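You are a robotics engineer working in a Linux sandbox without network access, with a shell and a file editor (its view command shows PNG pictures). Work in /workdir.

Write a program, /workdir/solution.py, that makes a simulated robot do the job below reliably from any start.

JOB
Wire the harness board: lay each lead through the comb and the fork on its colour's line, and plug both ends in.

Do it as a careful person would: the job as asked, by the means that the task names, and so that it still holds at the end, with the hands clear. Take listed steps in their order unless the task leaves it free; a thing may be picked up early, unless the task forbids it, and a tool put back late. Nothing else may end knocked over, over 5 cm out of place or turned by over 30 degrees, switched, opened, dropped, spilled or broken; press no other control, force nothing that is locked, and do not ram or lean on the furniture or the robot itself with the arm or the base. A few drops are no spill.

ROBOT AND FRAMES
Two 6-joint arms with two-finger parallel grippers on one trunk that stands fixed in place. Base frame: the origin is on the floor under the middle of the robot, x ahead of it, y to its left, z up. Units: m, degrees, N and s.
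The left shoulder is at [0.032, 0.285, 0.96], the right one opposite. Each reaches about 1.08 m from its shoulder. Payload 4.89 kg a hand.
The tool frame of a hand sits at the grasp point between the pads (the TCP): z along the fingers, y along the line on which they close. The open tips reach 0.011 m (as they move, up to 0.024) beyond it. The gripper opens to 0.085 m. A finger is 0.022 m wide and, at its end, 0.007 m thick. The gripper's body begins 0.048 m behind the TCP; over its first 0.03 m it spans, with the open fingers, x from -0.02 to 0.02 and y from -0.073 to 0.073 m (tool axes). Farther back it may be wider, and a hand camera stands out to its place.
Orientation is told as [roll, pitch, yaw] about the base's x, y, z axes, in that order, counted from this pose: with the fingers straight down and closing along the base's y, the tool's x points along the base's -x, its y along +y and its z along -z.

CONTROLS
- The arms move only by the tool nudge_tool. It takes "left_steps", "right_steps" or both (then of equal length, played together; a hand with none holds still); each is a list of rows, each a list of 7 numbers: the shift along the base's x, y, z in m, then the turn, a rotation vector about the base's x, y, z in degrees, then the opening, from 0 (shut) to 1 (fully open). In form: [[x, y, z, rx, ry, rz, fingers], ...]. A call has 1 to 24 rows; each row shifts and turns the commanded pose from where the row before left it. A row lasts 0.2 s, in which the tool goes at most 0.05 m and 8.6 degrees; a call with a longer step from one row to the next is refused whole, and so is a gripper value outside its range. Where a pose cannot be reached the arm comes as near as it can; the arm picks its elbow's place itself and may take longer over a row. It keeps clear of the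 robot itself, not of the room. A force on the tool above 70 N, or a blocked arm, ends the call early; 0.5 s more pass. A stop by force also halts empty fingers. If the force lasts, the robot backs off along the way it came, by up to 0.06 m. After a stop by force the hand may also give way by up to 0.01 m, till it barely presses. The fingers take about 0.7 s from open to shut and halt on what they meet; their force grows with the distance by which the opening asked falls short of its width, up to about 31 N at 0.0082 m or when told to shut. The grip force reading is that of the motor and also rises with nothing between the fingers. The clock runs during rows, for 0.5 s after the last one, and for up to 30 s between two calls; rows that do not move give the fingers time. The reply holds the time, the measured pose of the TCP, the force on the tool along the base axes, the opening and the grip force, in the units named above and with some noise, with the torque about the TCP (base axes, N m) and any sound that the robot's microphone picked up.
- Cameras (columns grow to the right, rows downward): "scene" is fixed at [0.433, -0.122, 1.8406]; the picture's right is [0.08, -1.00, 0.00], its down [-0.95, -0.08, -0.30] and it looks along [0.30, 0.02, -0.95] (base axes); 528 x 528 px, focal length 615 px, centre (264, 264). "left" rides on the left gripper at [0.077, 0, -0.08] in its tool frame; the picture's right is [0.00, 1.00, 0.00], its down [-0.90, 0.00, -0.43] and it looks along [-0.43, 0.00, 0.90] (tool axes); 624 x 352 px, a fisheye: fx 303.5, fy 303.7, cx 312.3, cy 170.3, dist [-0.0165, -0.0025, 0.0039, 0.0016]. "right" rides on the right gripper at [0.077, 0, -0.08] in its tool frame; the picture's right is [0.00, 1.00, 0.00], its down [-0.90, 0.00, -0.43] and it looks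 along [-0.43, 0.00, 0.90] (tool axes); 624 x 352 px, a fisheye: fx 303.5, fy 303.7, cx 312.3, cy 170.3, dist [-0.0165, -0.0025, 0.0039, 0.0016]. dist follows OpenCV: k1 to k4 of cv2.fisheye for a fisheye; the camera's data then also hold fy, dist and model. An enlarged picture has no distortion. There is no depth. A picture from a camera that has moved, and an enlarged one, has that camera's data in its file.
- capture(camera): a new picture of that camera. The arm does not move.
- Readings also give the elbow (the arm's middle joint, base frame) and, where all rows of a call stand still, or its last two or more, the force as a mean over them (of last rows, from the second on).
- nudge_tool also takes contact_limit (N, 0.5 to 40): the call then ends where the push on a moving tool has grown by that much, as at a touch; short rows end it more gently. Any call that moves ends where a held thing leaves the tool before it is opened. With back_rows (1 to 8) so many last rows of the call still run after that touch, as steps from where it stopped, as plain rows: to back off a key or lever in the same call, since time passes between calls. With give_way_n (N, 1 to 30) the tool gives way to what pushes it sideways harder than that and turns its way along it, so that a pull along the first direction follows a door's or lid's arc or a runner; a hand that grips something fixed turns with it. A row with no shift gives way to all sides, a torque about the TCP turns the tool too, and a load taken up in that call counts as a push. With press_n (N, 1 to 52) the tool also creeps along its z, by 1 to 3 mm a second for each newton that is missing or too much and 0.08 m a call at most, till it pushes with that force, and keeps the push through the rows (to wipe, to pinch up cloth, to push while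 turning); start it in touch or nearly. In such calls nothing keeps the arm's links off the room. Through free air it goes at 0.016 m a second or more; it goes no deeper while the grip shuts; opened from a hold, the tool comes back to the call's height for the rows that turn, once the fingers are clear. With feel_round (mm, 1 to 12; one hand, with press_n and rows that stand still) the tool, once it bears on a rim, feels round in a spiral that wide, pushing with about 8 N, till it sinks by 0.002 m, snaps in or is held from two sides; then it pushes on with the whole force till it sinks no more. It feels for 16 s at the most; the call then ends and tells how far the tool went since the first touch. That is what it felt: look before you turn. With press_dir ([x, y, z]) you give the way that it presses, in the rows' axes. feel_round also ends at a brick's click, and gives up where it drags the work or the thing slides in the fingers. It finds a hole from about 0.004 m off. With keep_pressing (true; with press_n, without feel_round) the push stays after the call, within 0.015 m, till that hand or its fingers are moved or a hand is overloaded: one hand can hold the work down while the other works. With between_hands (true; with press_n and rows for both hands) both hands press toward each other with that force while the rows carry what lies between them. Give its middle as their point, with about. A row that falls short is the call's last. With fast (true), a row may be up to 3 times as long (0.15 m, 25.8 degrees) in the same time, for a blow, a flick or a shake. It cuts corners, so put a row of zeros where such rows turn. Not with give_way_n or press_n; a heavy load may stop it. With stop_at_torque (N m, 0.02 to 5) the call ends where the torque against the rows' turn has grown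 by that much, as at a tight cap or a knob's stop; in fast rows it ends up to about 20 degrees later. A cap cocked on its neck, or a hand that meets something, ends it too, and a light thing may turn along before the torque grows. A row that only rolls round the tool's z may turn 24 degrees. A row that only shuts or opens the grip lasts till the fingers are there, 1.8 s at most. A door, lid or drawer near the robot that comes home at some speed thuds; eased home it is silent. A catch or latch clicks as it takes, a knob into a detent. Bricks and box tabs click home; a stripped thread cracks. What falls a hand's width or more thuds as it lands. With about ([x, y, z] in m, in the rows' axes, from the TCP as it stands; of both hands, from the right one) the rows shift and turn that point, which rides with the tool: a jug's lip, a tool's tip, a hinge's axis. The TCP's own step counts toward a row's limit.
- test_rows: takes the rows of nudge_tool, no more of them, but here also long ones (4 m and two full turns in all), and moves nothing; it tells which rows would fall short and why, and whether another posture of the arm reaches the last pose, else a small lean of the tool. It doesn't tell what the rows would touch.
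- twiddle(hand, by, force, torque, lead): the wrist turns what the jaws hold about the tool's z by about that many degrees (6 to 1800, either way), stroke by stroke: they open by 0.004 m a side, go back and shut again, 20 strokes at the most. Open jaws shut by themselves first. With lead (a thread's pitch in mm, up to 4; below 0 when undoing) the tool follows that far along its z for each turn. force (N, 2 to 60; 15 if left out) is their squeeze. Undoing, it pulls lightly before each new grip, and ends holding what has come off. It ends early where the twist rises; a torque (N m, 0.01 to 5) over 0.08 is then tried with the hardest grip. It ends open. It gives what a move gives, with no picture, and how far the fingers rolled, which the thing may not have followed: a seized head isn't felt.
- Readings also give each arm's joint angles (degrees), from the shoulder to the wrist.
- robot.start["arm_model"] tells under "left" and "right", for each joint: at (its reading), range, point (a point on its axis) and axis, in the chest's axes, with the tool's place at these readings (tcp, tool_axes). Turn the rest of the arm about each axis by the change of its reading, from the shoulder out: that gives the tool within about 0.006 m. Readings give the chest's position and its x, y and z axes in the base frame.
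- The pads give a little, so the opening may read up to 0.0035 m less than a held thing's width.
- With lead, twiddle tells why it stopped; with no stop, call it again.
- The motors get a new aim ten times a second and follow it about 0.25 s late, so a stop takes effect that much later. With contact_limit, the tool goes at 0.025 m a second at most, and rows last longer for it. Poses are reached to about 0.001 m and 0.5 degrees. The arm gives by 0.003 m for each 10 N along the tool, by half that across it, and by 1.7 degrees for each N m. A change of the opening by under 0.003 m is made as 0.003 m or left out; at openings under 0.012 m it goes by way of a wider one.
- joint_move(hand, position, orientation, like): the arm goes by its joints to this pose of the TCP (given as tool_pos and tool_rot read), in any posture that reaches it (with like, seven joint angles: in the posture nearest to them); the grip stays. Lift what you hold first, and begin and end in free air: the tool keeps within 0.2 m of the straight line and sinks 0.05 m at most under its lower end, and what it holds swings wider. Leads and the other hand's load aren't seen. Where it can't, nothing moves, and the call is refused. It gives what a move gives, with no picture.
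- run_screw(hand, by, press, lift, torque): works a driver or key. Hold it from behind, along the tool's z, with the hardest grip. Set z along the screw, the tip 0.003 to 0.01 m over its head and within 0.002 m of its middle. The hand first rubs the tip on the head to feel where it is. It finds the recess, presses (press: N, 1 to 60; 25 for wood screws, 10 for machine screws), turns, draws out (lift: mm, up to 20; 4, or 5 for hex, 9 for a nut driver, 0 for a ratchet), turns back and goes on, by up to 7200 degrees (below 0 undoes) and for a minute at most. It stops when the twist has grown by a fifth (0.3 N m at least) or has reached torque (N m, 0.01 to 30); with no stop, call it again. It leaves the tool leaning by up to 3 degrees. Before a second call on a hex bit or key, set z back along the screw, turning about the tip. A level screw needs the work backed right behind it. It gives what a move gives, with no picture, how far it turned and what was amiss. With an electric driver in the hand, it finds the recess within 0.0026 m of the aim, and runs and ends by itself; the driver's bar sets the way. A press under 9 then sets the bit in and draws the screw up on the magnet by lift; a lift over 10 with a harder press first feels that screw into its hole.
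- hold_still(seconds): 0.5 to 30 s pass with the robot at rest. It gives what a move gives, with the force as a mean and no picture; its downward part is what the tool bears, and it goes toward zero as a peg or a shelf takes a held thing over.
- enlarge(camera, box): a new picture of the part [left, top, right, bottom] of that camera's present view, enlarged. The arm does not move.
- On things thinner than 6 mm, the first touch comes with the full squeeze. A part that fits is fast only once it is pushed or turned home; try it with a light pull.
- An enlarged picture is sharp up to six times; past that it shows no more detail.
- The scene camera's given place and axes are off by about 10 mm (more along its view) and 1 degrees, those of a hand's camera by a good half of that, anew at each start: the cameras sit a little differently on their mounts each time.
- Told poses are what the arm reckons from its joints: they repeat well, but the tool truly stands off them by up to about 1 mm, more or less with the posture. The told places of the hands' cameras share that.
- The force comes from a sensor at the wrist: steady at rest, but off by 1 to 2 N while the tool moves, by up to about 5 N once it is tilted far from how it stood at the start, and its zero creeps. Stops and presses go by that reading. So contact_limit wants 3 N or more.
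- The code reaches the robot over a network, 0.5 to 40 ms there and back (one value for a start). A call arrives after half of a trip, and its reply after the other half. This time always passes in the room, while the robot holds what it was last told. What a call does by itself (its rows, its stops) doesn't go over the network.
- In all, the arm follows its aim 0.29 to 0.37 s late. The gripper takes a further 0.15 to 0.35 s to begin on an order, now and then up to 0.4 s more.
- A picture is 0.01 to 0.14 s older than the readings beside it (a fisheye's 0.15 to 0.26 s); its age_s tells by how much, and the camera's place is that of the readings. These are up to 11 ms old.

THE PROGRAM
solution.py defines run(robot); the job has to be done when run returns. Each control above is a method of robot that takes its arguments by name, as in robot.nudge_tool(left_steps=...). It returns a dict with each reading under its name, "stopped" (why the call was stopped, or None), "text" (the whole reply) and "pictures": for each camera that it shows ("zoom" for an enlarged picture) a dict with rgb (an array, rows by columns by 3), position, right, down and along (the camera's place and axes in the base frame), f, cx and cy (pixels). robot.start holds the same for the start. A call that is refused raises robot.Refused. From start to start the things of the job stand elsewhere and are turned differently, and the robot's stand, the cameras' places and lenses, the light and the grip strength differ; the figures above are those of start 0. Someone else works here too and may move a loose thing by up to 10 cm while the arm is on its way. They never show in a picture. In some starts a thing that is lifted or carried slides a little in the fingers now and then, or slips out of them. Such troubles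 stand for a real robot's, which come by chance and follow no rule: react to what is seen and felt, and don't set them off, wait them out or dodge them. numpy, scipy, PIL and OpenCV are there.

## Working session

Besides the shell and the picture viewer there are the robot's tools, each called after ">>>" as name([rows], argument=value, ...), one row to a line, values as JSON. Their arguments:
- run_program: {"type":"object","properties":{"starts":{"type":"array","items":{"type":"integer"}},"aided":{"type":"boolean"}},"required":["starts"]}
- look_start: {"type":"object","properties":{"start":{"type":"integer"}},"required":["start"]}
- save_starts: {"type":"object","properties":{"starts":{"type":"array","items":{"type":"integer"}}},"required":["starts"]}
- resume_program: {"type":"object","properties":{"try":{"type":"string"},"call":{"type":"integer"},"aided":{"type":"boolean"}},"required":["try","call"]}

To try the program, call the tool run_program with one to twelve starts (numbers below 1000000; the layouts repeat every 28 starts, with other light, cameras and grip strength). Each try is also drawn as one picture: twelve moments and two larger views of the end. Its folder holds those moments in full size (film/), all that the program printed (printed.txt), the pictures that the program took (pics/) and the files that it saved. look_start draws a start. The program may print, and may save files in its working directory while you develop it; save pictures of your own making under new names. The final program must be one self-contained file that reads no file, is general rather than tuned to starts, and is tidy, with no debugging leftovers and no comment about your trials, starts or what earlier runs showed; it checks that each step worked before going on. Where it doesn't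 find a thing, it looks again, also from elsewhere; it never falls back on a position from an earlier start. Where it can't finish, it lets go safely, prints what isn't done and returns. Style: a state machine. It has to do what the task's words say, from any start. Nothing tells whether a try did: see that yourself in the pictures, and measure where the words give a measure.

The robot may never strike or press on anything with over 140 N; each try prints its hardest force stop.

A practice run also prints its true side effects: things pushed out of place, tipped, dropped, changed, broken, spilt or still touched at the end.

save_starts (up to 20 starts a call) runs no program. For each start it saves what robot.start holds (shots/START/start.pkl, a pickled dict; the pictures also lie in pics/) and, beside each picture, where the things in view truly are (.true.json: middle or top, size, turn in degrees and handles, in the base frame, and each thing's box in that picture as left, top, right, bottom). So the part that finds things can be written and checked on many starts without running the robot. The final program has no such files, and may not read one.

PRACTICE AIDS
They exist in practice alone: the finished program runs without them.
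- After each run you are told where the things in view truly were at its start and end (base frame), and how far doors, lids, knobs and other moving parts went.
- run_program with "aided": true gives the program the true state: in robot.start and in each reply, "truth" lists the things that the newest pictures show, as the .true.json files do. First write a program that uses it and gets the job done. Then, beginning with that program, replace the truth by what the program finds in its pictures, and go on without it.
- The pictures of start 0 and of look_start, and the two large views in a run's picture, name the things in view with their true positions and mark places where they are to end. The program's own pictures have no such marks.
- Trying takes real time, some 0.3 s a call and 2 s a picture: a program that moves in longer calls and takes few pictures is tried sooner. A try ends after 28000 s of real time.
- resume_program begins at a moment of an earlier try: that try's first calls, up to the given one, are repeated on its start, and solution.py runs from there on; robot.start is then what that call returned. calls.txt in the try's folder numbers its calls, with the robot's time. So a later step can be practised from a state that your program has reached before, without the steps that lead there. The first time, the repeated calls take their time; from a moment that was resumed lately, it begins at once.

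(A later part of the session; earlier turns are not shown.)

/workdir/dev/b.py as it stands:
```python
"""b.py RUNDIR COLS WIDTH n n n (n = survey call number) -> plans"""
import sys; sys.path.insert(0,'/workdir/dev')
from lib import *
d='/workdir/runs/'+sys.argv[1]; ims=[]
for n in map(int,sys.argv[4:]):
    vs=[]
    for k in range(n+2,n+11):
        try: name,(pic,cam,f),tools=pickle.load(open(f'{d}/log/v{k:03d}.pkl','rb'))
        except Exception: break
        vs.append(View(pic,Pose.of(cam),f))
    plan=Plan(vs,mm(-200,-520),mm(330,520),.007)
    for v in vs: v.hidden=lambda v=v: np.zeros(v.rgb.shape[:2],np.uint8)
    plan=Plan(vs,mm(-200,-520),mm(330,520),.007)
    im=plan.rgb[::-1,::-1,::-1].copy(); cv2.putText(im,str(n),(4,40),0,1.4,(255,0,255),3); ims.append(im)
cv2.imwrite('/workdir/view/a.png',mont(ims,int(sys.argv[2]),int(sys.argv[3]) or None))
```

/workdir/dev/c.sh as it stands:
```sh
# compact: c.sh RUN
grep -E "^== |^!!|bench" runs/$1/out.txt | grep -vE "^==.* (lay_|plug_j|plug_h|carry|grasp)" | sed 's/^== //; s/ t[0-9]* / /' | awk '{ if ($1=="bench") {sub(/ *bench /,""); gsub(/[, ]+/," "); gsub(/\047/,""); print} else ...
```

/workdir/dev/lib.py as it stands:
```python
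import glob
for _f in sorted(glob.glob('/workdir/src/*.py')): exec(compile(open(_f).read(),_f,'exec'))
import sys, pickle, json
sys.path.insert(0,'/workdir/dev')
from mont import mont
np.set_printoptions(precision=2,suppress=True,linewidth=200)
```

>>> run_program(starts=[31,87,115,143,171,199,33,117,145,173,201,107])

```text
start 31: the program ran to its end; ended at 963 s after 771 calls; force stops 0; side effects: none; picture: runs/052_start31/film.png
truly, at the start (base frame, m): sensor lead middle [1.022, 0.003, 0.745]; lead plug middle [1.082, 0.236, 0.747], turned -10.0 degrees; lead plug middle [0.979, -0.231, 0.747], turned -176.0 degrees; sensor lead middle [1.013, -0.065, 0.743]; lead plug middle [1.008, 0.214, 0.747], turned -7.0 degrees; lead plug middle [1.016, -0.342, 0.747], turned 162.0 degrees; sensor lead middle [0.963, -0.082, 0.743]; lead plug middle [0.953, 0.2, 0.747], turned 2.0 degrees; lead plug middle [0.973, -0.364, 0.747], turned -178.0 degrees; sensor lead middle [0.719, -0.122, 0.743]; lead plug middle [0.724, 0.123, 0.747], turned -1.0 degrees; lead plug middle [0.713, -0.366, 0.747], turned 179.0 degrees
truly, at the end (base frame, m): sensor lead middle [0.962, -0.108, 0.746]; lead plug middle [0.996, 0.125, 0.751], turned -5.0 degrees; lead plug middle [0.973, -0.346, 0.747], turned 8.0 degrees; sensor lead middle [0.847, -0.071, 0.757]; lead plug middle [0.851, -0.302, 0.771], turned 180.0 degrees; lead plug middle [0.848, 0.192, 0.772], turned 0.0 degrees; sensor lead middle [0.814, -0.07, 0.757]; lead plug middle [0.808, 0.192, 0.771], turned 0.0 degrees; lead plug middle [0.805, -0.302, 0.771], turned 180.0 degrees; sensor lead middle [0.77, -0.031, 0.758]; lead plug middle [0.768, 0.192, 0.771], turned 0.0 degrees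; lead plug middle [0.76, -0.227, 0.771], turned -180.0 degrees
red: a plug has slipped out of the fingers
red: a plug does not stay where it is put
red: a cord lies where it cannot be taken
red: a plug does not stay where it is put
red: a cord lies where it cannot be taken
red: a plug has slipped out of the fingers
red: a plug does not stay where it is put
red: a cord lies where it cannot be taken
red: a plug does not stay where it is put
red: a cord lies where it cannot be taken
red: a plug does not stay where it is put
red: a cord lies where it cannot be taken
red: a plug does not stay where it is put
red: a cord lies where it cannot be taken

start 87: the program ran to its end; ended at 1010 s after 845 calls; force stops 0; side effects: none; picture: runs/052_start87/film.png
truly, at the start (base frame, m): sensor lead middle [1.022, 0.003, 0.745]; lead plug middle [1.082, 0.236, 0.747], turned -10.0 degrees; lead plug middle [0.979, -0.231, 0.747], turned -176.0 degrees; sensor lead middle [1.013, -0.065, 0.743]; lead plug middle [1.008, 0.214, 0.747], turned -7.0 degrees; lead plug middle [1.016, -0.342, 0.747], turned 162.0 degrees; sensor lead middle [0.963, -0.082, 0.743]; lead plug middle [0.953, 0.2, 0.747], turned 2.0 degrees; lead plug middle [0.973, -0.364, 0.747], turned -178.0 degrees; sensor lead middle [0.719, -0.122, 0.743]; lead plug middle [0.724, 0.123, 0.747], turned -1.0 degrees; lead plug middle [0.713, -0.366, 0.747], turned 179.0 degrees
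truly, at the end (base frame, m): sensor lead middle [0.963, -0.076, 0.744]; lead plug middle [0.976, 0.165, 0.747], turned -10.0 degrees; lead plug middle [0.959, -0.318, 0.747], turned 179.0 degrees; sensor lead middle [0.848, -0.071, 0.757]; lead plug middle [0.851, -0.302, 0.772], turned 180.0 degrees; lead plug middle [0.848, 0.192, 0.772], turned 0.0 degrees; sensor lead middle [0.814, -0.07, 0.758]; lead plug middle [0.808, 0.192, 0.772], turned 0.0 degrees; lead plug middle [0.805, -0.302, 0.772], turned 180.0 degrees; sensor lead middle [0.77, -0.031, 0.759]; lead plug middle [0.768, 0.192, 0.772], turned 0.0 degrees; lead plug middle [0.76, -0.227, 0.771], turned -180.0 degrees; wiring chart middle [1.112, -0.107, 0.873], turned -65.0 degrees; wire coil middle [1.22, 0.52, 0.753], turned -25.0 degrees
red: a plug has slipped out of the fingers
red: a plug does not stay where it is put
red: a cord lies where it cannot be taken
red: a plug does not stay where it is put
red: a cord lies where it cannot be taken
red: a plug does not stay where it is put
red: a cord lies where it cannot be taken
red: a plug does not stay where it is put
red: a cord lies where it cannot be taken
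red: a plug does not stay where it is put
red: a cord lies where it cannot be taken
red: a plug does not stay where it is put
red: a cord lies where it cannot be taken
red: a plug does not stay where it is put

start 115: the program ran to its end; ended at 699 s after 441 calls; force stops 0; side effects: none; picture: runs/052_start115/film.png
truly, at the start (base frame, m): sensor lead middle [1.022, 0.003, 0.745]; lead plug middle [1.082, 0.236, 0.747], turned -10.0 degrees; lead plug middle [0.979, -0.231, 0.747], turned -176.0 degrees; sensor lead middle [1.013, -0.065, 0.743]; lead plug middle [1.008, 0.214, 0.747], turned -7.0 degrees; lead plug middle [1.016, -0.342, 0.747], turned 162.0 degrees; sensor lead middle [0.963, -0.082, 0.743]; lead plug middle [0.953, 0.2, 0.747], turned 2.0 degrees; lead plug middle [0.973, -0.364, 0.747], turned -178.0 degrees; sensor lead middle [0.719, -0.122, 0.743]; lead plug middle [0.724, 0.123, 0.747], turned -1.0 degrees; lead plug middle [0.713, -0.366, 0.747], turned 179.0 degrees
truly, at the end (base frame, m): sensor lead middle [0.879, -0.029, 0.759]; lead plug middle [0.888, 0.192, 0.772], turned 0.0 degrees; lead plug middle [0.896, -0.227, 0.772], turned 180.0 degrees; sensor lead middle [0.847, -0.071, 0.757]; lead plug middle [0.851, -0.302, 0.772], turned 180.0 degrees; lead plug middle [0.848, 0.192, 0.772], turned 0.0 degrees; sensor lead middle [0.814, -0.07, 0.758]; lead plug middle [0.808, 0.192, 0.772], turned 0.0 degrees; lead plug middle [0.805, -0.302, 0.772], turned 180.0 degrees; sensor lead middle [0.77, -0.031, 0.758]; lead plug middle [0.768, 0.192, 0.772], turned 0.0 degrees; lead plug middle [0.76, -0.227, 0.772], turned -180.0 degrees
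red: the cord has not come out of the chart's foot
All four leads are wired.

start 143: the program ran to its end; ended at 733 s after 477 calls; force stops 0; side effects: none; picture: runs/052_start143/film.png
truly, at the start (base frame, m): sensor lead middle [1.022, 0.003, 0.745]; lead plug middle [1.082, 0.236, 0.747], turned -10.0 degrees; lead plug middle [0.979, -0.231, 0.747], turned -176.0 degrees; sensor lead middle [1.013, -0.065, 0.743]; lead plug middle [1.008, 0.214, 0.747], turned -7.0 degrees; lead plug middle [1.016, -0.342, 0.747], turned 162.0 degrees; sensor lead middle [0.963, -0.082, 0.743]; lead plug middle [0.953, 0.2, 0.747], turned 2.0 degrees; lead plug middle [0.973, -0.364, 0.747], turned -178.0 degrees; sensor lead middle [0.719, -0.122, 0.743]; lead plug middle [0.724, 0.123, 0.747], turned -1.0 degrees; lead plug middle [0.713, -0.366, 0.747], turned 179.0 degrees
truly, at the end (base frame, m): sensor lead middle [0.878, -0.028, 0.759]; lead plug middle [0.888, 0.192, 0.772], turned 0.0 degrees; lead plug middle [0.896, -0.227, 0.772], turned 179.0 degrees; sensor lead middle [0.863, -0.054, 0.757]; lead plug middle [0.851, -0.302, 0.772], turned -180.0 degrees; lead plug middle [0.848, 0.192, 0.772], turned -1.0 degrees; sensor lead middle [0.814, -0.07, 0.759]; lead plug middle [0.808, 0.192, 0.772], turned 1.0 degrees; lead plug middle [0.805, -0.302, 0.772], turned 179.0 degrees; sensor lead middle [0.771, -0.031, 0.76]; lead plug middle [0.768, 0.192, 0.772], turned 1.0 degrees; lead plug middle [0.76, -0.227, 0.772], turned -180.0 degrees
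red: the cord has not come out of the chart's foot
red: the cord has not come out of the chart's foot
All four leads are wired.

start 171: the program ran to its end; ended at 888 s after 599 calls; force stops 0; side effects: none; picture: runs/052_start171/film.png
truly, at the start (base frame, m): sensor lead middle [1.022, 0.003, 0.745]; lead plug middle [1.082, 0.236, 0.747], turned -10.0 degrees; lead plug middle [0.979, -0.231, 0.747], turned -176.0 degrees; sensor lead middle [1.013, -0.065, 0.743]; lead plug middle [1.008, 0.214, 0.747], turned -7.0 degrees; lead plug middle [1.016, -0.342, 0.747], turned 162.0 degrees; sensor lead middle [0.963, -0.082, 0.743]; lead plug middle [0.953, 0.2, 0.747], turned 2.0 degrees; lead plug middle [0.973, -0.364, 0.747], turned -178.0 degrees; sensor lead middle [0.719, -0.122, 0.743]; lead plug middle [0.724, 0.123, 0.747], turned -1.0 degrees; lead plug middle [0.713, -0.366, 0.747], turned 179.0 degrees
truly, at the end (base frame, m): sensor lead middle [0.889, -0.028, 0.762]; lead plug middle [0.888, 0.192, 0.772], turned -1.0 degrees; lead plug middle [0.896, -0.227, 0.772], turned 180.0 degrees; sensor lead middle [0.848, -0.071, 0.758]; lead plug middle [0.851, -0.302, 0.772], turned 180.0 degrees; lead plug middle [0.848, 0.192, 0.772], turned 0.0 degrees; sensor lead middle [0.814, -0.07, 0.758]; lead plug middle [0.808, 0.192, 0.772], turned 0.0 degrees; lead plug middle [0.805, -0.302, 0.772], turned 180.0 degrees; sensor lead middle [0.771, -0.031, 0.76]; lead plug middle [0.768, 0.192, 0.772], turned 0.0 degrees; lead plug middle [0.76, -0.227, 0.772], turned -180.0 degrees
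red: the cord has not come out of the chart's foot
red: the cord has not come out of the chart's foot
red: a plug has slipped out of the fingers
red: the cord has come out of a slot
All four leads are wired.

start 199: the program ran to its end; ended at 749 s after 505 calls; force stops 0; side effects: none; picture: runs/052_start199/film.png
truly, at the start (base frame, m): sensor lead middle [1.022, 0.003, 0.745]; lead plug middle [1.082, 0.236, 0.747], turned -10.0 degrees; lead plug middle [0.979, -0.231, 0.747], turned -176.0 degrees; sensor lead middle [1.013, -0.065, 0.743]; lead plug middle [1.008, 0.214, 0.747], turned -7.0 degrees; lead plug middle [1.016, -0.342, 0.747], turned 162.0 degrees; sensor lead middle [0.963, -0.082, 0.743]; lead plug middle [0.953, 0.2, 0.747], turned 2.0 degrees; lead plug middle [0.973, -0.364, 0.747], turned -178.0 degrees; sensor lead middle [0.719, -0.122, 0.743]; lead plug middle [0.724, 0.123, 0.747], turned -1.0 degrees; lead plug middle [0.713, -0.366, 0.747], turned 179.0 degrees
truly, at the end (base frame, m): sensor lead middle [0.881, -0.03, 0.758]; lead plug middle [0.888, 0.192, 0.772], turned -1.0 degrees; lead plug middle [0.896, -0.227, 0.772], turned 179.0 degrees; sensor lead middle [0.848, -0.071, 0.757]; lead plug middle [0.851, -0.302, 0.772], turned 180.0 degrees; lead plug middle [0.848, 0.192, 0.772], turned 0.0 degrees; sensor lead middle [0.812, -0.069, 0.758]; lead plug middle [0.808, 0.192, 0.772], turned 0.0 degrees; lead plug middle [0.805, -0.302, 0.772], turned 180.0 degrees; sensor lead middle [0.771, -0.031, 0.758]; lead plug middle [0.768, 0.192, 0.772], turned 0.0 degrees; lead plug middle [0.76, -0.227, 0.772], turned -180.0 degrees
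green: a plug has slipped out of the fingers
red: the cord has not come out of the chart's foot
All four leads are wired.

start 33: the program ran to its end; ended at 477 s after 344 calls; force stops 0; side effects: none; picture: runs/052_start33/film.png
truly, at the start (base frame, m): sensor lead middle [0.943, -0.073, 0.743]; lead plug middle [0.942, 0.171, 0.747], turned 0.0 degrees; lead plug middle [0.944, -0.318, 0.747], turned -180.0 degrees; sensor lead middle [1.002, -0.056, 0.745]; lead plug middle [0.98, 0.225, 0.747], turned 5.0 degrees; lead plug middle [1.028, -0.335, 0.748], turned 178.0 degrees; sensor lead middle [0.898, 0.051, 0.743]; lead plug middle [0.878, 0.333, 0.747], turned 4.0 degrees; lead plug middle [0.918, -0.23, 0.747], turned -176.0 degrees; sensor lead middle [0.652, 0.053, 0.743]; lead plug middle [0.653, 0.298, 0.747], turned 0.0 degrees; lead plug middle [0.651, -0.191, 0.747], turned 180.0 degrees
truly, at the end (base frame, m): sensor lead middle [0.831, -0.031, 0.758]; lead plug middle [0.838, 0.192, 0.772], turned 0.0 degrees; lead plug middle [0.846, -0.227, 0.772], turned 180.0 degrees; sensor lead middle [0.804, -0.073, 0.76]; lead plug middle [0.798, 0.192, 0.772], turned 0.0 degrees; lead plug middle [0.801, -0.302, 0.771], turned -180.0 degrees; sensor lead middle [0.771, -0.075, 0.758]; lead plug middle [0.758, 0.192, 0.772], turned 0.0 degrees; lead plug middle [0.755, -0.302, 0.771], turned 180.0 degrees; sensor lead middle [0.721, -0.031, 0.758]; lead plug middle [0.718, 0.192, 0.772], turned 0.0 degrees; lead plug middle [0.71, -0.227, 0.771], turned -180.0 degrees
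All four leads are wired.

start 117: the program ran to its end; ended at 1150 s after 850 calls; force stops 0; side effects: none; picture: runs/052_start117/film.png
truly, at the start (base frame, m): sensor lead middle [0.943, -0.073, 0.743]; lead plug middle [0.942, 0.172, 0.747], turned 0.0 degrees; lead plug middle [0.944, -0.317, 0.747], turned -180.0 degrees; sensor lead middle [1.002, -0.056, 0.745]; lead plug middle [0.98, 0.225, 0.747], turned 5.0 degrees; lead plug middle [1.028, -0.335, 0.748], turned 178.0 degrees; sensor lead middle [0.898, 0.052, 0.743]; lead plug middle [0.878, 0.333, 0.747], turned 4.0 degrees; lead plug middle [0.918, -0.23, 0.747], turned -176.0 degrees; sensor lead middle [0.652, 0.053, 0.743]; lead plug middle [0.653, 0.298, 0.747], turned 0.0 degrees; lead plug middle [0.651, -0.191, 0.747], turned 180.0 degrees
truly, at the end (base frame, m): sensor lead middle [0.834, -0.032, 0.758]; lead plug middle [0.838, 0.192, 0.772], turned -1.0 degrees; lead plug middle [0.846, -0.227, 0.771], turned 179.0 degrees; sensor lead middle [0.95, -0.251, 0.743]; lead plug middle [0.946, 0.03, 0.747], turned -2.0 degrees; lead plug middle [0.925, -0.528, 0.747], turned 158.0 degrees; sensor lead middle [0.771, -0.073, 0.757]; lead plug middle [0.758, 0.192, 0.771], turned 0.0 degrees; lead plug middle [0.755, -0.302, 0.771], turned 179.0 degrees; sensor lead middle [0.721, -0.031, 0.758]; lead plug middle [0.718, 0.192, 0.772], turned 0.0 degrees; lead plug middle [0.71, -0.227, 0.771], turned -180.0 degrees; parts bin middle [1.15, -0.62, 0.79], turned -88.0 degrees; harness clip middle [1.151, -0.648, 0.752], turned 10.0 degrees; wire coil middle [1.17, -0.88, 0.753], turned -25.0 degrees
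blue: the fingers have missed a plug
blue: the chart does not come within reach
blue: the chart does not come within reach
blue: the chart does not come within reach
blue: the chart does not come within reach
blue: the chart does not come within reach
blue: the chart does not come within reach
blue: the chart does not come within reach
blue: the chart does not come within reach
blue: the chart does not come within reach
blue: the chart does not come within reach
blue: the chart does not come within reach
blue: the chart does not come within reach
blue: the chart does not come within reach

start 145: the program ran to its end; ended at 629 s after 449 calls; force stops 0; side effects: none; picture: runs/052_start145/film.png
truly, at the start (base frame, m): sensor lead middle [0.943, -0.073, 0.743]; lead plug middle [0.942, 0.171, 0.747], turned 0.0 degrees; lead plug middle [0.944, -0.318, 0.747], turned -180.0 degrees; sensor lead middle [1.002, -0.056, 0.745]; lead plug middle [0.98, 0.225, 0.747], turned 5.0 degrees; lead plug middle [1.028, -0.335, 0.748], turned 178.0 degrees; sensor lead middle [0.898, 0.051, 0.743]; lead plug middle [0.878, 0.333, 0.747], turned 4.0 degrees; lead plug middle [0.918, -0.23, 0.747], turned -176.0 degrees; sensor lead middle [0.652, 0.053, 0.743]; lead plug middle [0.653, 0.298, 0.747], turned 0.0 degrees; lead plug middle [0.651, -0.191, 0.747], turned 180.0 degrees
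truly, at the end (base frame, m): sensor lead middle [0.831, -0.031, 0.759]; lead plug middle [0.838, 0.192, 0.772], turned 0.0 degrees; lead plug middle [0.846, -0.227, 0.772], turned 179.0 degrees; sensor lead middle [0.802, -0.073, 0.761]; lead plug middle [0.798, 0.192, 0.772], turned 0.0 degrees; lead plug middle [0.801, -0.302, 0.772], turned 180.0 degrees; sensor lead middle [0.771, -0.074, 0.759]; lead plug middle [0.758, 0.192, 0.772], turned 0.0 degrees; lead plug middle [0.755, -0.302, 0.772], turned 180.0 degrees; sensor lead middle [0.721, -0.031, 0.759]; lead plug middle [0.718, 0.192, 0.772], turned 0.0 degrees; lead plug middle [0.71, -0.227, 0.772], turned -180.0 degrees
blue: the cord has not come out of the chart's foot
All four leads are wired.

start 173: the program ran to its end; ended at 749 s after 508 calls; force stops 0; side effects: none; picture: runs/052_start173/film.png
truly, at the start (base frame, m): sensor lead middle [0.943, -0.073, 0.743]; lead plug middle [0.942, 0.171, 0.747], turned 0.0 degrees; lead plug middle [0.944, -0.318, 0.747], turned -180.0 degrees; sensor lead middle [1.002, -0.056, 0.745]; lead plug middle [0.98, 0.225, 0.747], turned 5.0 degrees; lead plug middle [1.028, -0.335, 0.748], turned 178.0 degrees; sensor lead middle [0.898, 0.051, 0.743]; lead plug middle [0.878, 0.333, 0.747], turned 4.0 degrees; lead plug middle [0.918, -0.23, 0.747], turned -176.0 degrees; sensor lead middle [0.652, 0.053, 0.743]; lead plug middle [0.653, 0.298, 0.747], turned 0.0 degrees; lead plug middle [0.651, -0.191, 0.747], turned 180.0 degrees
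truly, at the end (base frame, m): sensor lead middle [0.834, -0.031, 0.758]; lead plug middle [0.838, 0.192, 0.772], turned -1.0 degrees; lead plug middle [0.847, -0.226, 0.771], turned 177.0 degrees; sensor lead middle [0.795, -0.047, 0.762]; lead plug middle [0.801, -0.302, 0.771], turned 180.0 degrees; lead plug middle [0.798, 0.192, 0.772], turned 1.0 degrees; sensor lead middle [0.771, -0.073, 0.758]; lead plug middle [0.758, 0.192, 0.772], turned -1.0 degrees; lead plug middle [0.755, -0.302, 0.771], turned 179.0 degrees; sensor lead middle [0.721, -0.031, 0.758]; lead plug middle [0.718, 0.191, 0.771], turned 1.0 degrees; lead plug middle [0.71, -0.227, 0.771], turned -180.0 degrees
blue: the fingers have missed a plug
blue: a plug does not stay where it is put
All four leads are wired.

start 201: the program ran to its end; ended at 592 s after 412 calls; force stops 0; side effects: none; picture: runs/052_start201/film.png
truly, at the start (base frame, m): sensor lead middle [0.943, -0.073, 0.743]; lead plug middle [0.942, 0.171, 0.747], turned 0.0 degrees; lead plug middle [0.944, -0.318, 0.747], turned -180.0 degrees; sensor lead middle [1.002, -0.056, 0.745]; lead plug middle [0.98, 0.225, 0.747], turned 5.0 degrees; lead plug middle [1.028, -0.335, 0.748], turned 178.0 degrees; sensor lead middle [0.898, 0.051, 0.743]; lead plug middle [0.878, 0.333, 0.747], turned 4.0 degrees; lead plug middle [0.918, -0.23, 0.747], turned -176.0 degrees; sensor lead middle [0.652, 0.053, 0.743]; lead plug middle [0.653, 0.298, 0.747], turned 0.0 degrees; lead plug middle [0.651, -0.191, 0.747], turned 180.0 degrees
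truly, at the end (base frame, m): sensor lead middle [0.83, -0.03, 0.758]; lead plug middle [0.838, 0.192, 0.772], turned 0.0 degrees; lead plug middle [0.846, -0.227, 0.772], turned 180.0 degrees; sensor lead middle [0.788, -0.077, 0.759]; lead plug middle [0.798, 0.192, 0.772], turned 0.0 degrees; lead plug middle [0.801, -0.302, 0.771], turned -180.0 degrees; sensor lead middle [0.769, -0.075, 0.758]; lead plug middle [0.758, 0.192, 0.772], turned 0.0 degrees; lead plug middle [0.755, -0.302, 0.771], turned 180.0 degrees; sensor lead middle [0.721, -0.031, 0.758]; lead plug middle [0.718, 0.192, 0.772], turned 0.0 degrees; lead plug middle [0.71, -0.227, 0.771], turned -180.0 degrees
blue: the cord has not come out of the chart's foot
All four leads are wired.

start 107: the program ran to its end; ended at 339 s after 258 calls; force stops 0; side effects: none; picture: runs/052_start107/film.png
truly, at the start (base frame, m): sensor lead middle [0.957, -0.103, 0.743]; lead plug middle [0.948, 0.141, 0.747], turned 2.0 degrees; lead plug middle [0.965, -0.348, 0.747], turned -178.0 degrees; sensor lead middle [0.972, 0.008, 0.743]; lead plug middle [0.966, 0.29, 0.747], turned 1.0 degrees; lead plug middle [0.976, -0.274, 0.747], turned -179.0 degrees; sensor lead middle [0.911, -0.073, 0.743]; lead plug middle [0.911, 0.209, 0.747], turned 0.0 degrees; lead plug middle [0.911, -0.355, 0.747], turned 180.0 degrees; sensor lead middle [0.633, 0.026, 0.743]; lead plug middle [0.631, 0.271, 0.747], turned 0.0 degrees; lead plug middle [0.633, -0.218, 0.747], turned -180.0 degrees
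truly, at the end (base frame, m): sensor lead middle [0.834, 0.018, 0.758]; lead plug middle [0.838, 0.242, 0.772], turned 0.0 degrees; lead plug middle [0.846, -0.177, 0.772], turned 180.0 degrees; sensor lead middle [0.784, -0.022, 0.759]; lead plug middle [0.798, 0.242, 0.772], turned 0.0 degrees; lead plug middle [0.801, -0.252, 0.771], turned 180.0 degrees; sensor lead middle [0.772, -0.024, 0.758]; lead plug middle [0.758, 0.242, 0.772], turned 0.0 degrees; lead plug middle [0.755, -0.252, 0.772], turned 180.0 degrees; sensor lead middle [0.721, 0.019, 0.758]; lead plug middle [0.718, 0.242, 0.772], turned 0.0 degrees; lead plug middle [0.71, -0.177, 0.772], turned -180.0 degrees
All four leads are wired.
```

```bash
cd /workdir; for s in 31 87 117; do echo "### $s"; grep -c UNEXPECTED runs/052_start$s/out.txt; bash dev/c.sh 052_start$s 900 | sed 's/ yellow: ([^)]*)//; s/ green: ([^)]*)//; s/ red|/|/g; s/ blue|/|/g' | cut -c1-260 | sed -n 5,24p; done
```

```text
### 31
0
n159 look| n161 fetch| n179 survey| {red: ([[254 287 81] [134 -162 -81]] 0.6) blue: ([[-129 106 90] [-26 -445 -84]] 0.0)} chart [228. 10. 1.1] [red]
n189 look| n230 survey| {red: ([[253 287 81] [134 -162 -78]] 0.0)} chart [229.5 9.5 1.5] [red]
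n240 look| n242 unsnag| n249 survey| {red: ([[135 290 99] [131 -180 -78]] 0.0)} chart [190.5 15. 14.6] [red]
n259 look| n261 unsnag| n261 slide_chart| n266 survey| {red: ([[126 143 93] [123 -326 -78]] 0.0)} chart [ 214. -126. 29.3] [red]
n276 look| n278 unsnag| n278 draw_out| !! red: a plug has slipped out of the fingers| n295 recover| n298 survey| {red: ([[108 171 102] [146 -310 -81]] 0.0)} chart [ 193. -127. 25.] [red]
n308 look| n310 unsnag| n317 survey| {red: ([[132 173 90] [146 -310 -81]] 0.0)} chart [ 193. -127. 25.] [red]
n327 look| n329 unsnag| n336 survey| {red: ([[146 172 84] [146 -310 -81]] 0.0)} chart [ 193.5 -126.5 24.8] [red]
n346 look| n348 unsnag| !! red: a plug does not stay where it is put| n348 recover| n351 survey| {red: ([[146 172 84] [146 -310 -81]] 0.0)} chart [ 193.5 -126.5 24.8] [red]
n361 tug| !! red: a cord lies where it cannot be taken| n361 recover| n361 survey| {red: ([[146 172 84] [146 -310 -81]] 0.0)} chart [ 193.5 -126.5 24.8] [red]
n371 look| n373 unsnag| n380 survey| {red: ([[167 173 78] [146 -308 -81]] 0.0)} chart [ 194.5 -123. 24.2] [red]
n390 look| n392 unsnag| n399 survey| {red: ([[136 176 93] [146 -308 -81]] 0.0)} chart [ 195. -122.5 24. ] [red]
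n409 look| n411 unsnag| n418 survey| {red: ([[148 176 87] [146 -308 -81]] 0.0)} chart [ 195. -122.5 24. ] [red]
n428 look| n430 unsnag| !! red: a plug does not stay where it is put| n430 recover| n433 survey| {red: ([[148 176 87] [146 -308 -81]] 0.0)} chart [ 195. -122.5 24. ] [red]
n443 tug| !! red: a cord lies where it cannot be taken| n443 recover| n443 survey| {red: ([[148 176 87] [146 -308 -81]] 0.0)} chart [ 195. -122.5 24. ] [red]
n453 look| n455 unsnag| n462 survey| {red: ([[144 176 96] [145 -303 -84]] 0.0)} chart [ 195. -121.5 23.8] [red]
n472 look| n474 unsnag| n481 survey| {red: ([[167 175 87] [145 -302 -84]] 0.0)} chart [ 196. -119.5 23.4] [red]
n491 look| n493 unsnag| !! red: a plug has slipped out of the fingers| n497 recover| n500 survey| {red: ([[162 176 90] [145 -302 -84]] 0.0)} chart [ 196. -119.5 23.4] [red]
n510 look| n512 unsnag| !! red: a plug does not stay where it is put| n512 recover| n515 survey| {red: ([[162 176 90] [145 -302 -84]] 0.0)} chart [ 196. -119.5 23.4] [red]
n525 tug| !! red: a cord lies where it cannot be taken| n525 recover| n525 survey| {red: ([[162 176 90] [145 -302 -84]] 0.0)} chart [ 196. -119.5 23.4] [red]
n535 look| n537 unsnag| n544 survey| {red: ([[136 177 102] [145 -302 -84]] 0.0)} chart [ 196. -119.5 23.4] [red]
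### 87
0
n160 look| n162 fetch| n180 survey| {red: ([[254 287 81] [139 -160 -75]] 0.0) blue: ([[-128 105 90] [-38 -439 -63]] 0.0)} chart [228. 11. 0.5] [red]
n190 look| n236 survey| {red: ([[254 287 81] [139 -160 -75]] 0.0)} chart [228. 11. 0.5] [red]
n246 look| n248 unsnag| n255 survey| {red: ([[136 289 96] [135 -183 -78]] 0.0)} chart [189.5 13. 15.2] [red]
n265 look| n267 unsnag| n267 slide_chart| n272 survey| {red: ([[127 171 93] [132 -297 -72]] 0.0)} chart [ 206.5 -100. 27.3] [red]
n282 look| n284 unsnag| n284 draw_out| !! red: a plug has slipped out of the fingers| n300 recover| n303 survey| {red: ([[111 214 96] [131 -269 -90]] 0.0)} chart [198. -98.5 24.7] [red]
n313 look| n315 unsnag| n322 survey| {red: ([[134 215 84] [131 -269 -90]] 0.0)} chart [198. -98.5 24.7] [red]
n332 look| n334 unsnag| n341 survey| {red: ([[149 216 78] [131 -269 -90]] 0.0)} chart [198. -98. 24.6] [red]
n351 look| n353 unsnag| !! red: a plug does not stay where it is put| n353 recover| n356 survey| {red: ([[149 215 78] [131 -269 -90]] 0.0)} chart [198. -98. 24.6] [red]
n366 tug| !! red: a cord lies where it cannot be taken| n366 recover| n366 survey| {red: ([[149 215 78] [131 -269 -90]] 0.0)} chart [198. -98. 24.6] [red]
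n376 look| n378 unsnag| n385 survey| {red: ([[133 215 84] [131 -269 -90]] 0.0)} chart [198. -98.5 24.7] [red]
n395 look| n397 unsnag| n404 survey| {red: ([[149 216 81] [131 -269 -90]] 0.0)} chart [198. -98. 24.6] [red]
n414 look| n416 unsnag| n423 survey| {red: ([[134 216 84] [131 -269 -90]] 0.0)} chart [198. -98. 24.6] [red]
n433 look| n435 unsnag| !! red: a plug does not stay where it is put| n435 recover| n438 survey| {red: ([[134 216 84] [131 -269 -90]] 0.0)} chart [198. -98. 24.6] [red]
n448 tug| !! red: a cord lies where it cannot be taken| n448 recover| n448 survey| {red: ([[134 216 84] [131 -269 -90]] 0.0)} chart [198. -98. 24.6] [red]
n458 look| n460 unsnag| n467 survey| {red: ([[148 216 81] [131 -269 -90]] 0.0)} chart [198. -98. 24.6] [red]
n477 look| n479 unsnag| n486 survey| {red: ([[133 216 84] [131 -269 -90]] 0.0)} chart [198. -98. 24.6] [red]
n496 look| n498 unsnag| n505 survey| {red: ([[149 216 81] [131 -269 -90]] 0.0)} chart [198. -98. 24.6] [red]
n515 look| n517 unsnag| !! red: a plug does not stay where it is put| n517 recover| n520 survey| {red: ([[149 216 81] [131 -269 -90]] 0.0)} chart [198. -98. 24.6] [red]
n530 tug| !! red: a cord lies where it cannot be taken| n530 recover| n530 survey| {red: ([[149 216 81] [131 -269 -90]] 0.0)} chart [198. -98. 24.6] [red]
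n540 look| n542 unsnag| n549 survey| {red: ([[134 216 87] [131 -269 -90]] 0.0)} chart [198. -98. 24.6] [red]
### 117
0
n184 look| n186 unsnag| n193 survey| {blue: ([[203 262 93] [153 -296 -108]] 0.0)} chart [233.5 -1.5 -19.5] [blue]
n203 look| n205 unsnag| n205 slide_chart| n210 survey| {blue: ([[226 345 63] [186 -180 -72]] 0.0)} chart [227.5 99. -33. ] [blue]
n220 look| n222 unsnag| !! blue: the fingers have missed a plug| n225 recover| n228 survey| {blue: ([[230 351 57] [184 -166 -66]] 0.0)} chart [224. 110. -36.1] [blue]
n238 look| n240 unsnag| n247 survey| {blue: ([[230 351 54] [138 -175 -99]] 0.0)} chart [223. 101.5 -35.1] [blue]
n257 look| n259 unsnag| n259 draw_out| n285 survey| {blue: ([[195 248 81] [135 -309 -117]] 0.0)} chart [222.5 98.5 -32.9] [blue]
n295 slide_chart | n300 survey | {blue: ([[187 165 96] [132 -341 -153]] 0.0)} chart [262. 31.5 -16.9] [blue]
n310 look| n312 unsnag| n312 slide_chart| n318 survey| {blue: ([[182 220 87] [133 -333 -123]] 0.0)} chart [236. 85.5 -28. ] [blue]
n328 look| n330 unsnag| n330 slide_chart| n334 survey| {blue: ([[182 239 84] [137 -320 -111]] 0.0)} chart [229.5 106. -31.7] [blue]
n344 look| n346 unsnag| n346 draw_out| n364 survey| {blue: ([[174 180 87] [138 -377 -114]] 0.0)} chart [229. 100. -30.9] [blue]
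n374 slide_chart | n379 survey | {blue: ([[175 100 102] [133 -415 -147]] 0.0)} chart [258.5 35.5 -16.2] [blue]
n389 look| n391 unsnag| n391 slide_chart| n397 survey| {blue: ([[166 154 90] [138 -401 -117]] 0.0)} chart [236.5 90. -27.5] [blue]
n407 look| n409 unsnag| n409 slide_chart| n413 survey| {blue: ([[165 173 84] [142 -386 -108]] 0.0)} chart [230.5 111. -31.4] [blue]
n423 look| n425 unsnag| n425 draw_out| n443 survey| {blue: ([[162 115 90] [143 -438 -105]] 0.0)} chart [230.5 104.5 -30.3] [blue]
n453 slide_chart | n458 survey | {blue: ([[174 32 105]] 0.0)} chart [258. 36.5 -15.8] []
{blue: ([[174 31 105] [134 -506 -129]] 0.0)} chart [258. 40. -15.6] [blue]
n481 look| n483 unsnag| n483 slide_chart| n489 survey| {blue: ([[168 81 87]] 0.0)} chart [237.5 91. -26.7] []
{blue: ([[167 81 90] [146 -479 -111]] 0.0)} chart [237. 91.5 -26.9] [blue]
n512 look| n514 unsnag| !! blue: the chart does not come within reach| n514 recover| n517 survey| {blue: ([[168 81 87]] 0.0)} chart [237.5 91. -26.7] []
{blue: ([[168 81 90] [146 -479 -111]] 0.0)} chart [236. 90. -26.6] [blue]
n540 look| n542 unsnag| !! blue: the chart does not come within reach| n542 recover| n545 survey| {blue: ([[168 81 87]] 0.0)} chart [237.5 91. -26.7] []
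```

```bash
cd /workdir; (awk '/== n278.*draw_out/,/== n298/' runs/052_start31/out.txt;  awk '/== n284.*draw_out/,/== n303/' runs/052_start87/out.txt;  awk '/== n259.*draw_out/,/== n285/' runs/052_start117/out.txt; awk '/== n346.*draw_out/,/== n364/' runs/052_start117/out.txt) | sed 's/  */ /g; s/err \[[^]]*\]//' | cut -c1-90; python3 dev/b.py 052_start117 2 800 285 300 364 379
```

```text
== n278 t420 draw_out red
 mv n280 l [126.7 163.8 30.2]  F [-0.9 0.5 -0.5] gap 25.1
 n281 stopped in row 7 (left hand): the force on the tool changed by as much as was asked;
 mv n281 l [126.1 155.5 15.5]  F [-0.7 0. 0.2] gap 25.1
 mv n282 l [126.1 155.6 15.7]  F [-0.5 0.8 0.9] gap 18.2
 mv n283 r [102.6 48.6 99.1]  F [ 0.7 0.3 -0.4] gap 84.8
 mv n284 r [141.2 41.7 41.3]  F [0.4 0.3 0. ] gap 84.8
 mv n285 l [126.3 155.3 21.9]  F [-0.6 0.8 -0.7] gap 18.2
 mv n286 l [122.6 164.6 26.1]  F [ 0.2 -3. -0.9] gap 18.2
 mv n287 l [117.3 172.3 28.5]  F [ 1.4 -8.4 -1.4] gap 18.2
 mv n288 l [113.4 184.3 31.3]  F [ 0.1 -3.1 0.3] gap 18.2
 mv n289 l [109. 191.5 34.7]  F [ 2.1 -9.3 0.6] gap 18.2
 mv n290 l [103.8 199.3 37.3]  F [ 1.5 -20.2 2.4] gap 18.5
 mv n291 l [104.4 208.4 37.3]  F [ 3.7 -16.4 -0.2] gap 18.5
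 mv n292 l [104.7 214.7 36.9]  F [ 5.7 -23.7 -0.5] gap 18.5
 n293 stopped in row 6 (left hand): the held thing left the tool; the commanded pose is no
 mv n293 l [104.5 236.4 37.5]  F [-0.6 0.8 -1. ] gap 0.0
 mv n294 l [104.6 236.2 37.2]  F [-0.6 0.9 -0.5] gap 0.0
 mv n295 r [103.4 61. 140.8]  F [ 0.4 1.1 -0.7] gap 84.8
!! red: a plug has slipped out of the fingers
== n295 t462 recover red
 mv n296 l [104.3 241.4 47.8]  F [-0.7 0.9 -0.8] gap 0.0
 mv n297 l [104.4 241.4 47.8]  F [-0.4 0.7 -0.8] gap 24.8
 mv n298 l [104.4 253.3 84.8]  F [-0.9 0.6 -0.3] gap 24.8
== n298 t465 survey red
== n284 t409 draw_out red
 mv n286 l [125.3 191.2 28.9]  F [1. 2.2 1.7] gap 24.8
 mv n287 l [126.6 180.6 13.8]  F [1.1 2. 1.6] gap 24.8
 mv n288 l [126.5 180.5 13.8]  F [0.6 1.6 1.4] gap 18.0
 mv n289 r [99.6 77.6 97.2]  F [ 1.4 -1.6 -0.9] gap 85.3
 mv n290 r [140.1 70.5 42.6]  F [ 0.8 -1.4 -0.4] gap 85.3
 mv n291 l [126.7 182. 23.5]  F [0.9 0.8 0.1] gap 18.0
 mv n292 l [122. 189.8 25.5]  F [ 2. -3.9 -0.1] gap 18.0
 mv n293 l [117.6 197.8 28. ]  F [ 2.8 -7.5 -0.4] gap 18.0
 mv n294 l [113.5 205.2 30.3]  F [ 5.4 -14.4 -0.7] gap 18.0
 mv n295 l [108.9 214.1 32. ]  F [ 5.4 -14.9 -1.5] gap 18.0
 mv n296 l [105. 224.9 35.6]  F [ 4.9 -13.7 -1.9] gap 18.0
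 mv n297 l [104.5 235.2 35.1]  F [ 5.1 -12.9 -0.7] gap 18.0
 n298 stopped in row 6 (left hand): the held thing left the tool; the commanded pose is no
 mv n298 l [104.6 252.6 36.7]  F [1.1 1.9 1.1] gap 0.0
 mv n299 l [104.1 250.5 36.8]  F [0.9 2.1 1.3] gap 0.0
 mv n300 r [102.8 90.9 141.9]  F [ 1.5 -2. -1.7] gap 85.3
!! red: a plug has slipped out of the fingers
== n300 t446 recover red
 mv n301 l [104. 257.2 46.5]  F [1. 2. 0.6] gap 0.0
 mv n302 l [104. 257.2 46.7]  F [1.2 2.1 0.7] gap 24.8
 mv n303 l [104.6 271.6 84.9]  F [1. 1.6 1.3] gap 24.8
== n303 t450 survey red
== n259 t320 draw_out blue
 mv n261 r [ 135.9 -189.8 34.1]  F [-0. -0.2 1.2] gap 24.7
 mv n262 r [ 137.1 -182.5 15.3]  F [ 0.4 -0.9 1.8] gap 24.7
 mv n263 r [ 136.9 -182.6 15.5]  F [ 0.2 -0.6 1.4] gap 18.0
 mv n264 l [ 92.8 -62.4 98.8]  F [-0.6 -1. -0.1] gap 84.7
 mv n265 l [133.8 -57. 41.3]  F [-0.8 -0.8 0.4] gap 84.7
 mv n266 r [ 137.2 -182.9 24.8]  F [0.5 0.1 0.9] gap 18.0
 mv n267 r [ 132.4 -191.5 29.1]  F [-0.7 3.3 0. ] gap 18.0
 mv n268 r [ 127.2 -199.7 30.5]  F [0.2 7.1 0.3] gap 18.0
 mv n269 r [ 122.1 -211. 34.5]  F [0.6 5.4 0.3] gap 18.0
 mv n270 r [ 117.1 -219.9 36.8]  F [1.2 5.4 0.1] gap 18.0
 mv n271 r [ 111.5 -231.1 39.5]  F [0.7 5.6 0.2] gap 18.0
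 mv n272 r [ 112.2 -241. 39.1]  F [0.5 4.7 0.3] gap 18.0
 mv n273 r [ 111.5 -250.7 39.4]  F [0.2 5. 0.7] gap 18.0
 mv n274 r [ 112. -262.3 40. ]  F [-0.1 0.7 0.7] gap 18.0
 mv n275 r [ 111.6 -272.9 40. ]  F [0.4 1. 0.1] gap 18.0
 mv n276 r [ 112. -282.5 40.1]  F [0.1 1.8 0.9] gap 18.0
 mv n277 r [ 112.4 -292. 39.7]  F [0.2 1.6 0.6] gap 18.0
 mv n278 r [ 111.7 -302.4 40.2]  F [0. 1.9 0.2] gap 18.0
 mv n279 r [ 111.8 -312.3 39.6]  F [-0.6 1.4 0.3] gap 18.0
 mv n280 r [ 111.8 -309.9 40.1]  F [0.3 1.2 1.1] gap 18.0
 mv n281 l [ 93.6 -72.3 139.9]  F [-0.2 -1.2 -0.3] gap 84.7
 mv n282 r [ 136.5 -310.4 25.8]  F [0.1 0.1 1.3] gap 18.0
 n283 stopped in row 4 (right hand): the force on the tool changed by as much as was asked
 mv n283 r [ 138.5 -310.4 17.5]  F [0. 0.7 1.2] gap 18.0
 mv n284 r [ 138.8 -310.6 18.3]  F [0.6 0.6 2.9] gap 25.9
 mv n285 r [ 137.1 -319.5 84.3]  F [0.7 0.4 0.4] gap 25.9
== n285 t374 survey blue
== n346 t464 draw_out blue
 mv n347 r [ 138.2 -321.4 40.3]  F [-0.4 0.9 1.3] gap 31.9
 n348 stopped in row 7 (right hand): the force on the tool changed by as much as was asked
 mv n348 r [ 138.1 -321.8 23.5]  F [-0.4 0.4 1.4] gap 31.9
 mv n349 r [ 138.3 -321.9 24. ]  F [-0.4 -0.6 2.3] gap 25.9
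 mv n350 l [103.9 -59.4 84.6]  F [-0.4 -0.7 -0.3] gap 85.2
 mv n351 l [142.4 -54.8 26.6]  F [-0.6 -1. 0.1] gap 85.2
 mv n352 r [ 138.7 -321.7 30.7]  F [-0.5 0.1 1. ] gap 25.9
 mv n353 r [ 131.7 -331.8 33.4]  F [0.3 1.7 0.3] gap 25.9
 mv n354 r [ 125.3 -341.6 36.2]  F [-0.4 2.2 0.7] gap 25.9
 mv n355 r [ 118.6 -351.2 39.7]  F [-0.2 1.6 0.5] gap 25.9
 mv n356 r [ 112.1 -361.6 42.2]  F [0.7 1.3 0.3] gap 25.9
 mv n357 r [ 105.3 -371.9 45.4]  F [-0.9 2. 0.3] gap 25.9
 mv n358 r [ 105.8 -381.5 45.3]  F [0.4 2.2 0. ] gap 25.9
 mv n359 r [ 106.4 -378.6 46.2]  F [-0.6 0.4 0.2] gap 25.9
 mv n360 l [103. -72.4 126. ]  F [-0.3 -0.8 -0.9] gap 85.2
 mv n361 r [ 138.3 -378.4 30.7]  F [-0.5 0. 1.5] gap 25.9
 mv n362 r [ 138.3 -378.4 24.2]  F [-1.1 0.7 4.5] gap 25.9
 mv n363 r [ 138.3 -378.4 24.3]  F [-0.2 0.5 0.3] gap 49.9
 mv n364 r [ 138.3 -379.1 81.4]  F [-0.7 -0.6 0.3] gap 49.9
== n364 t503 survey blue
```

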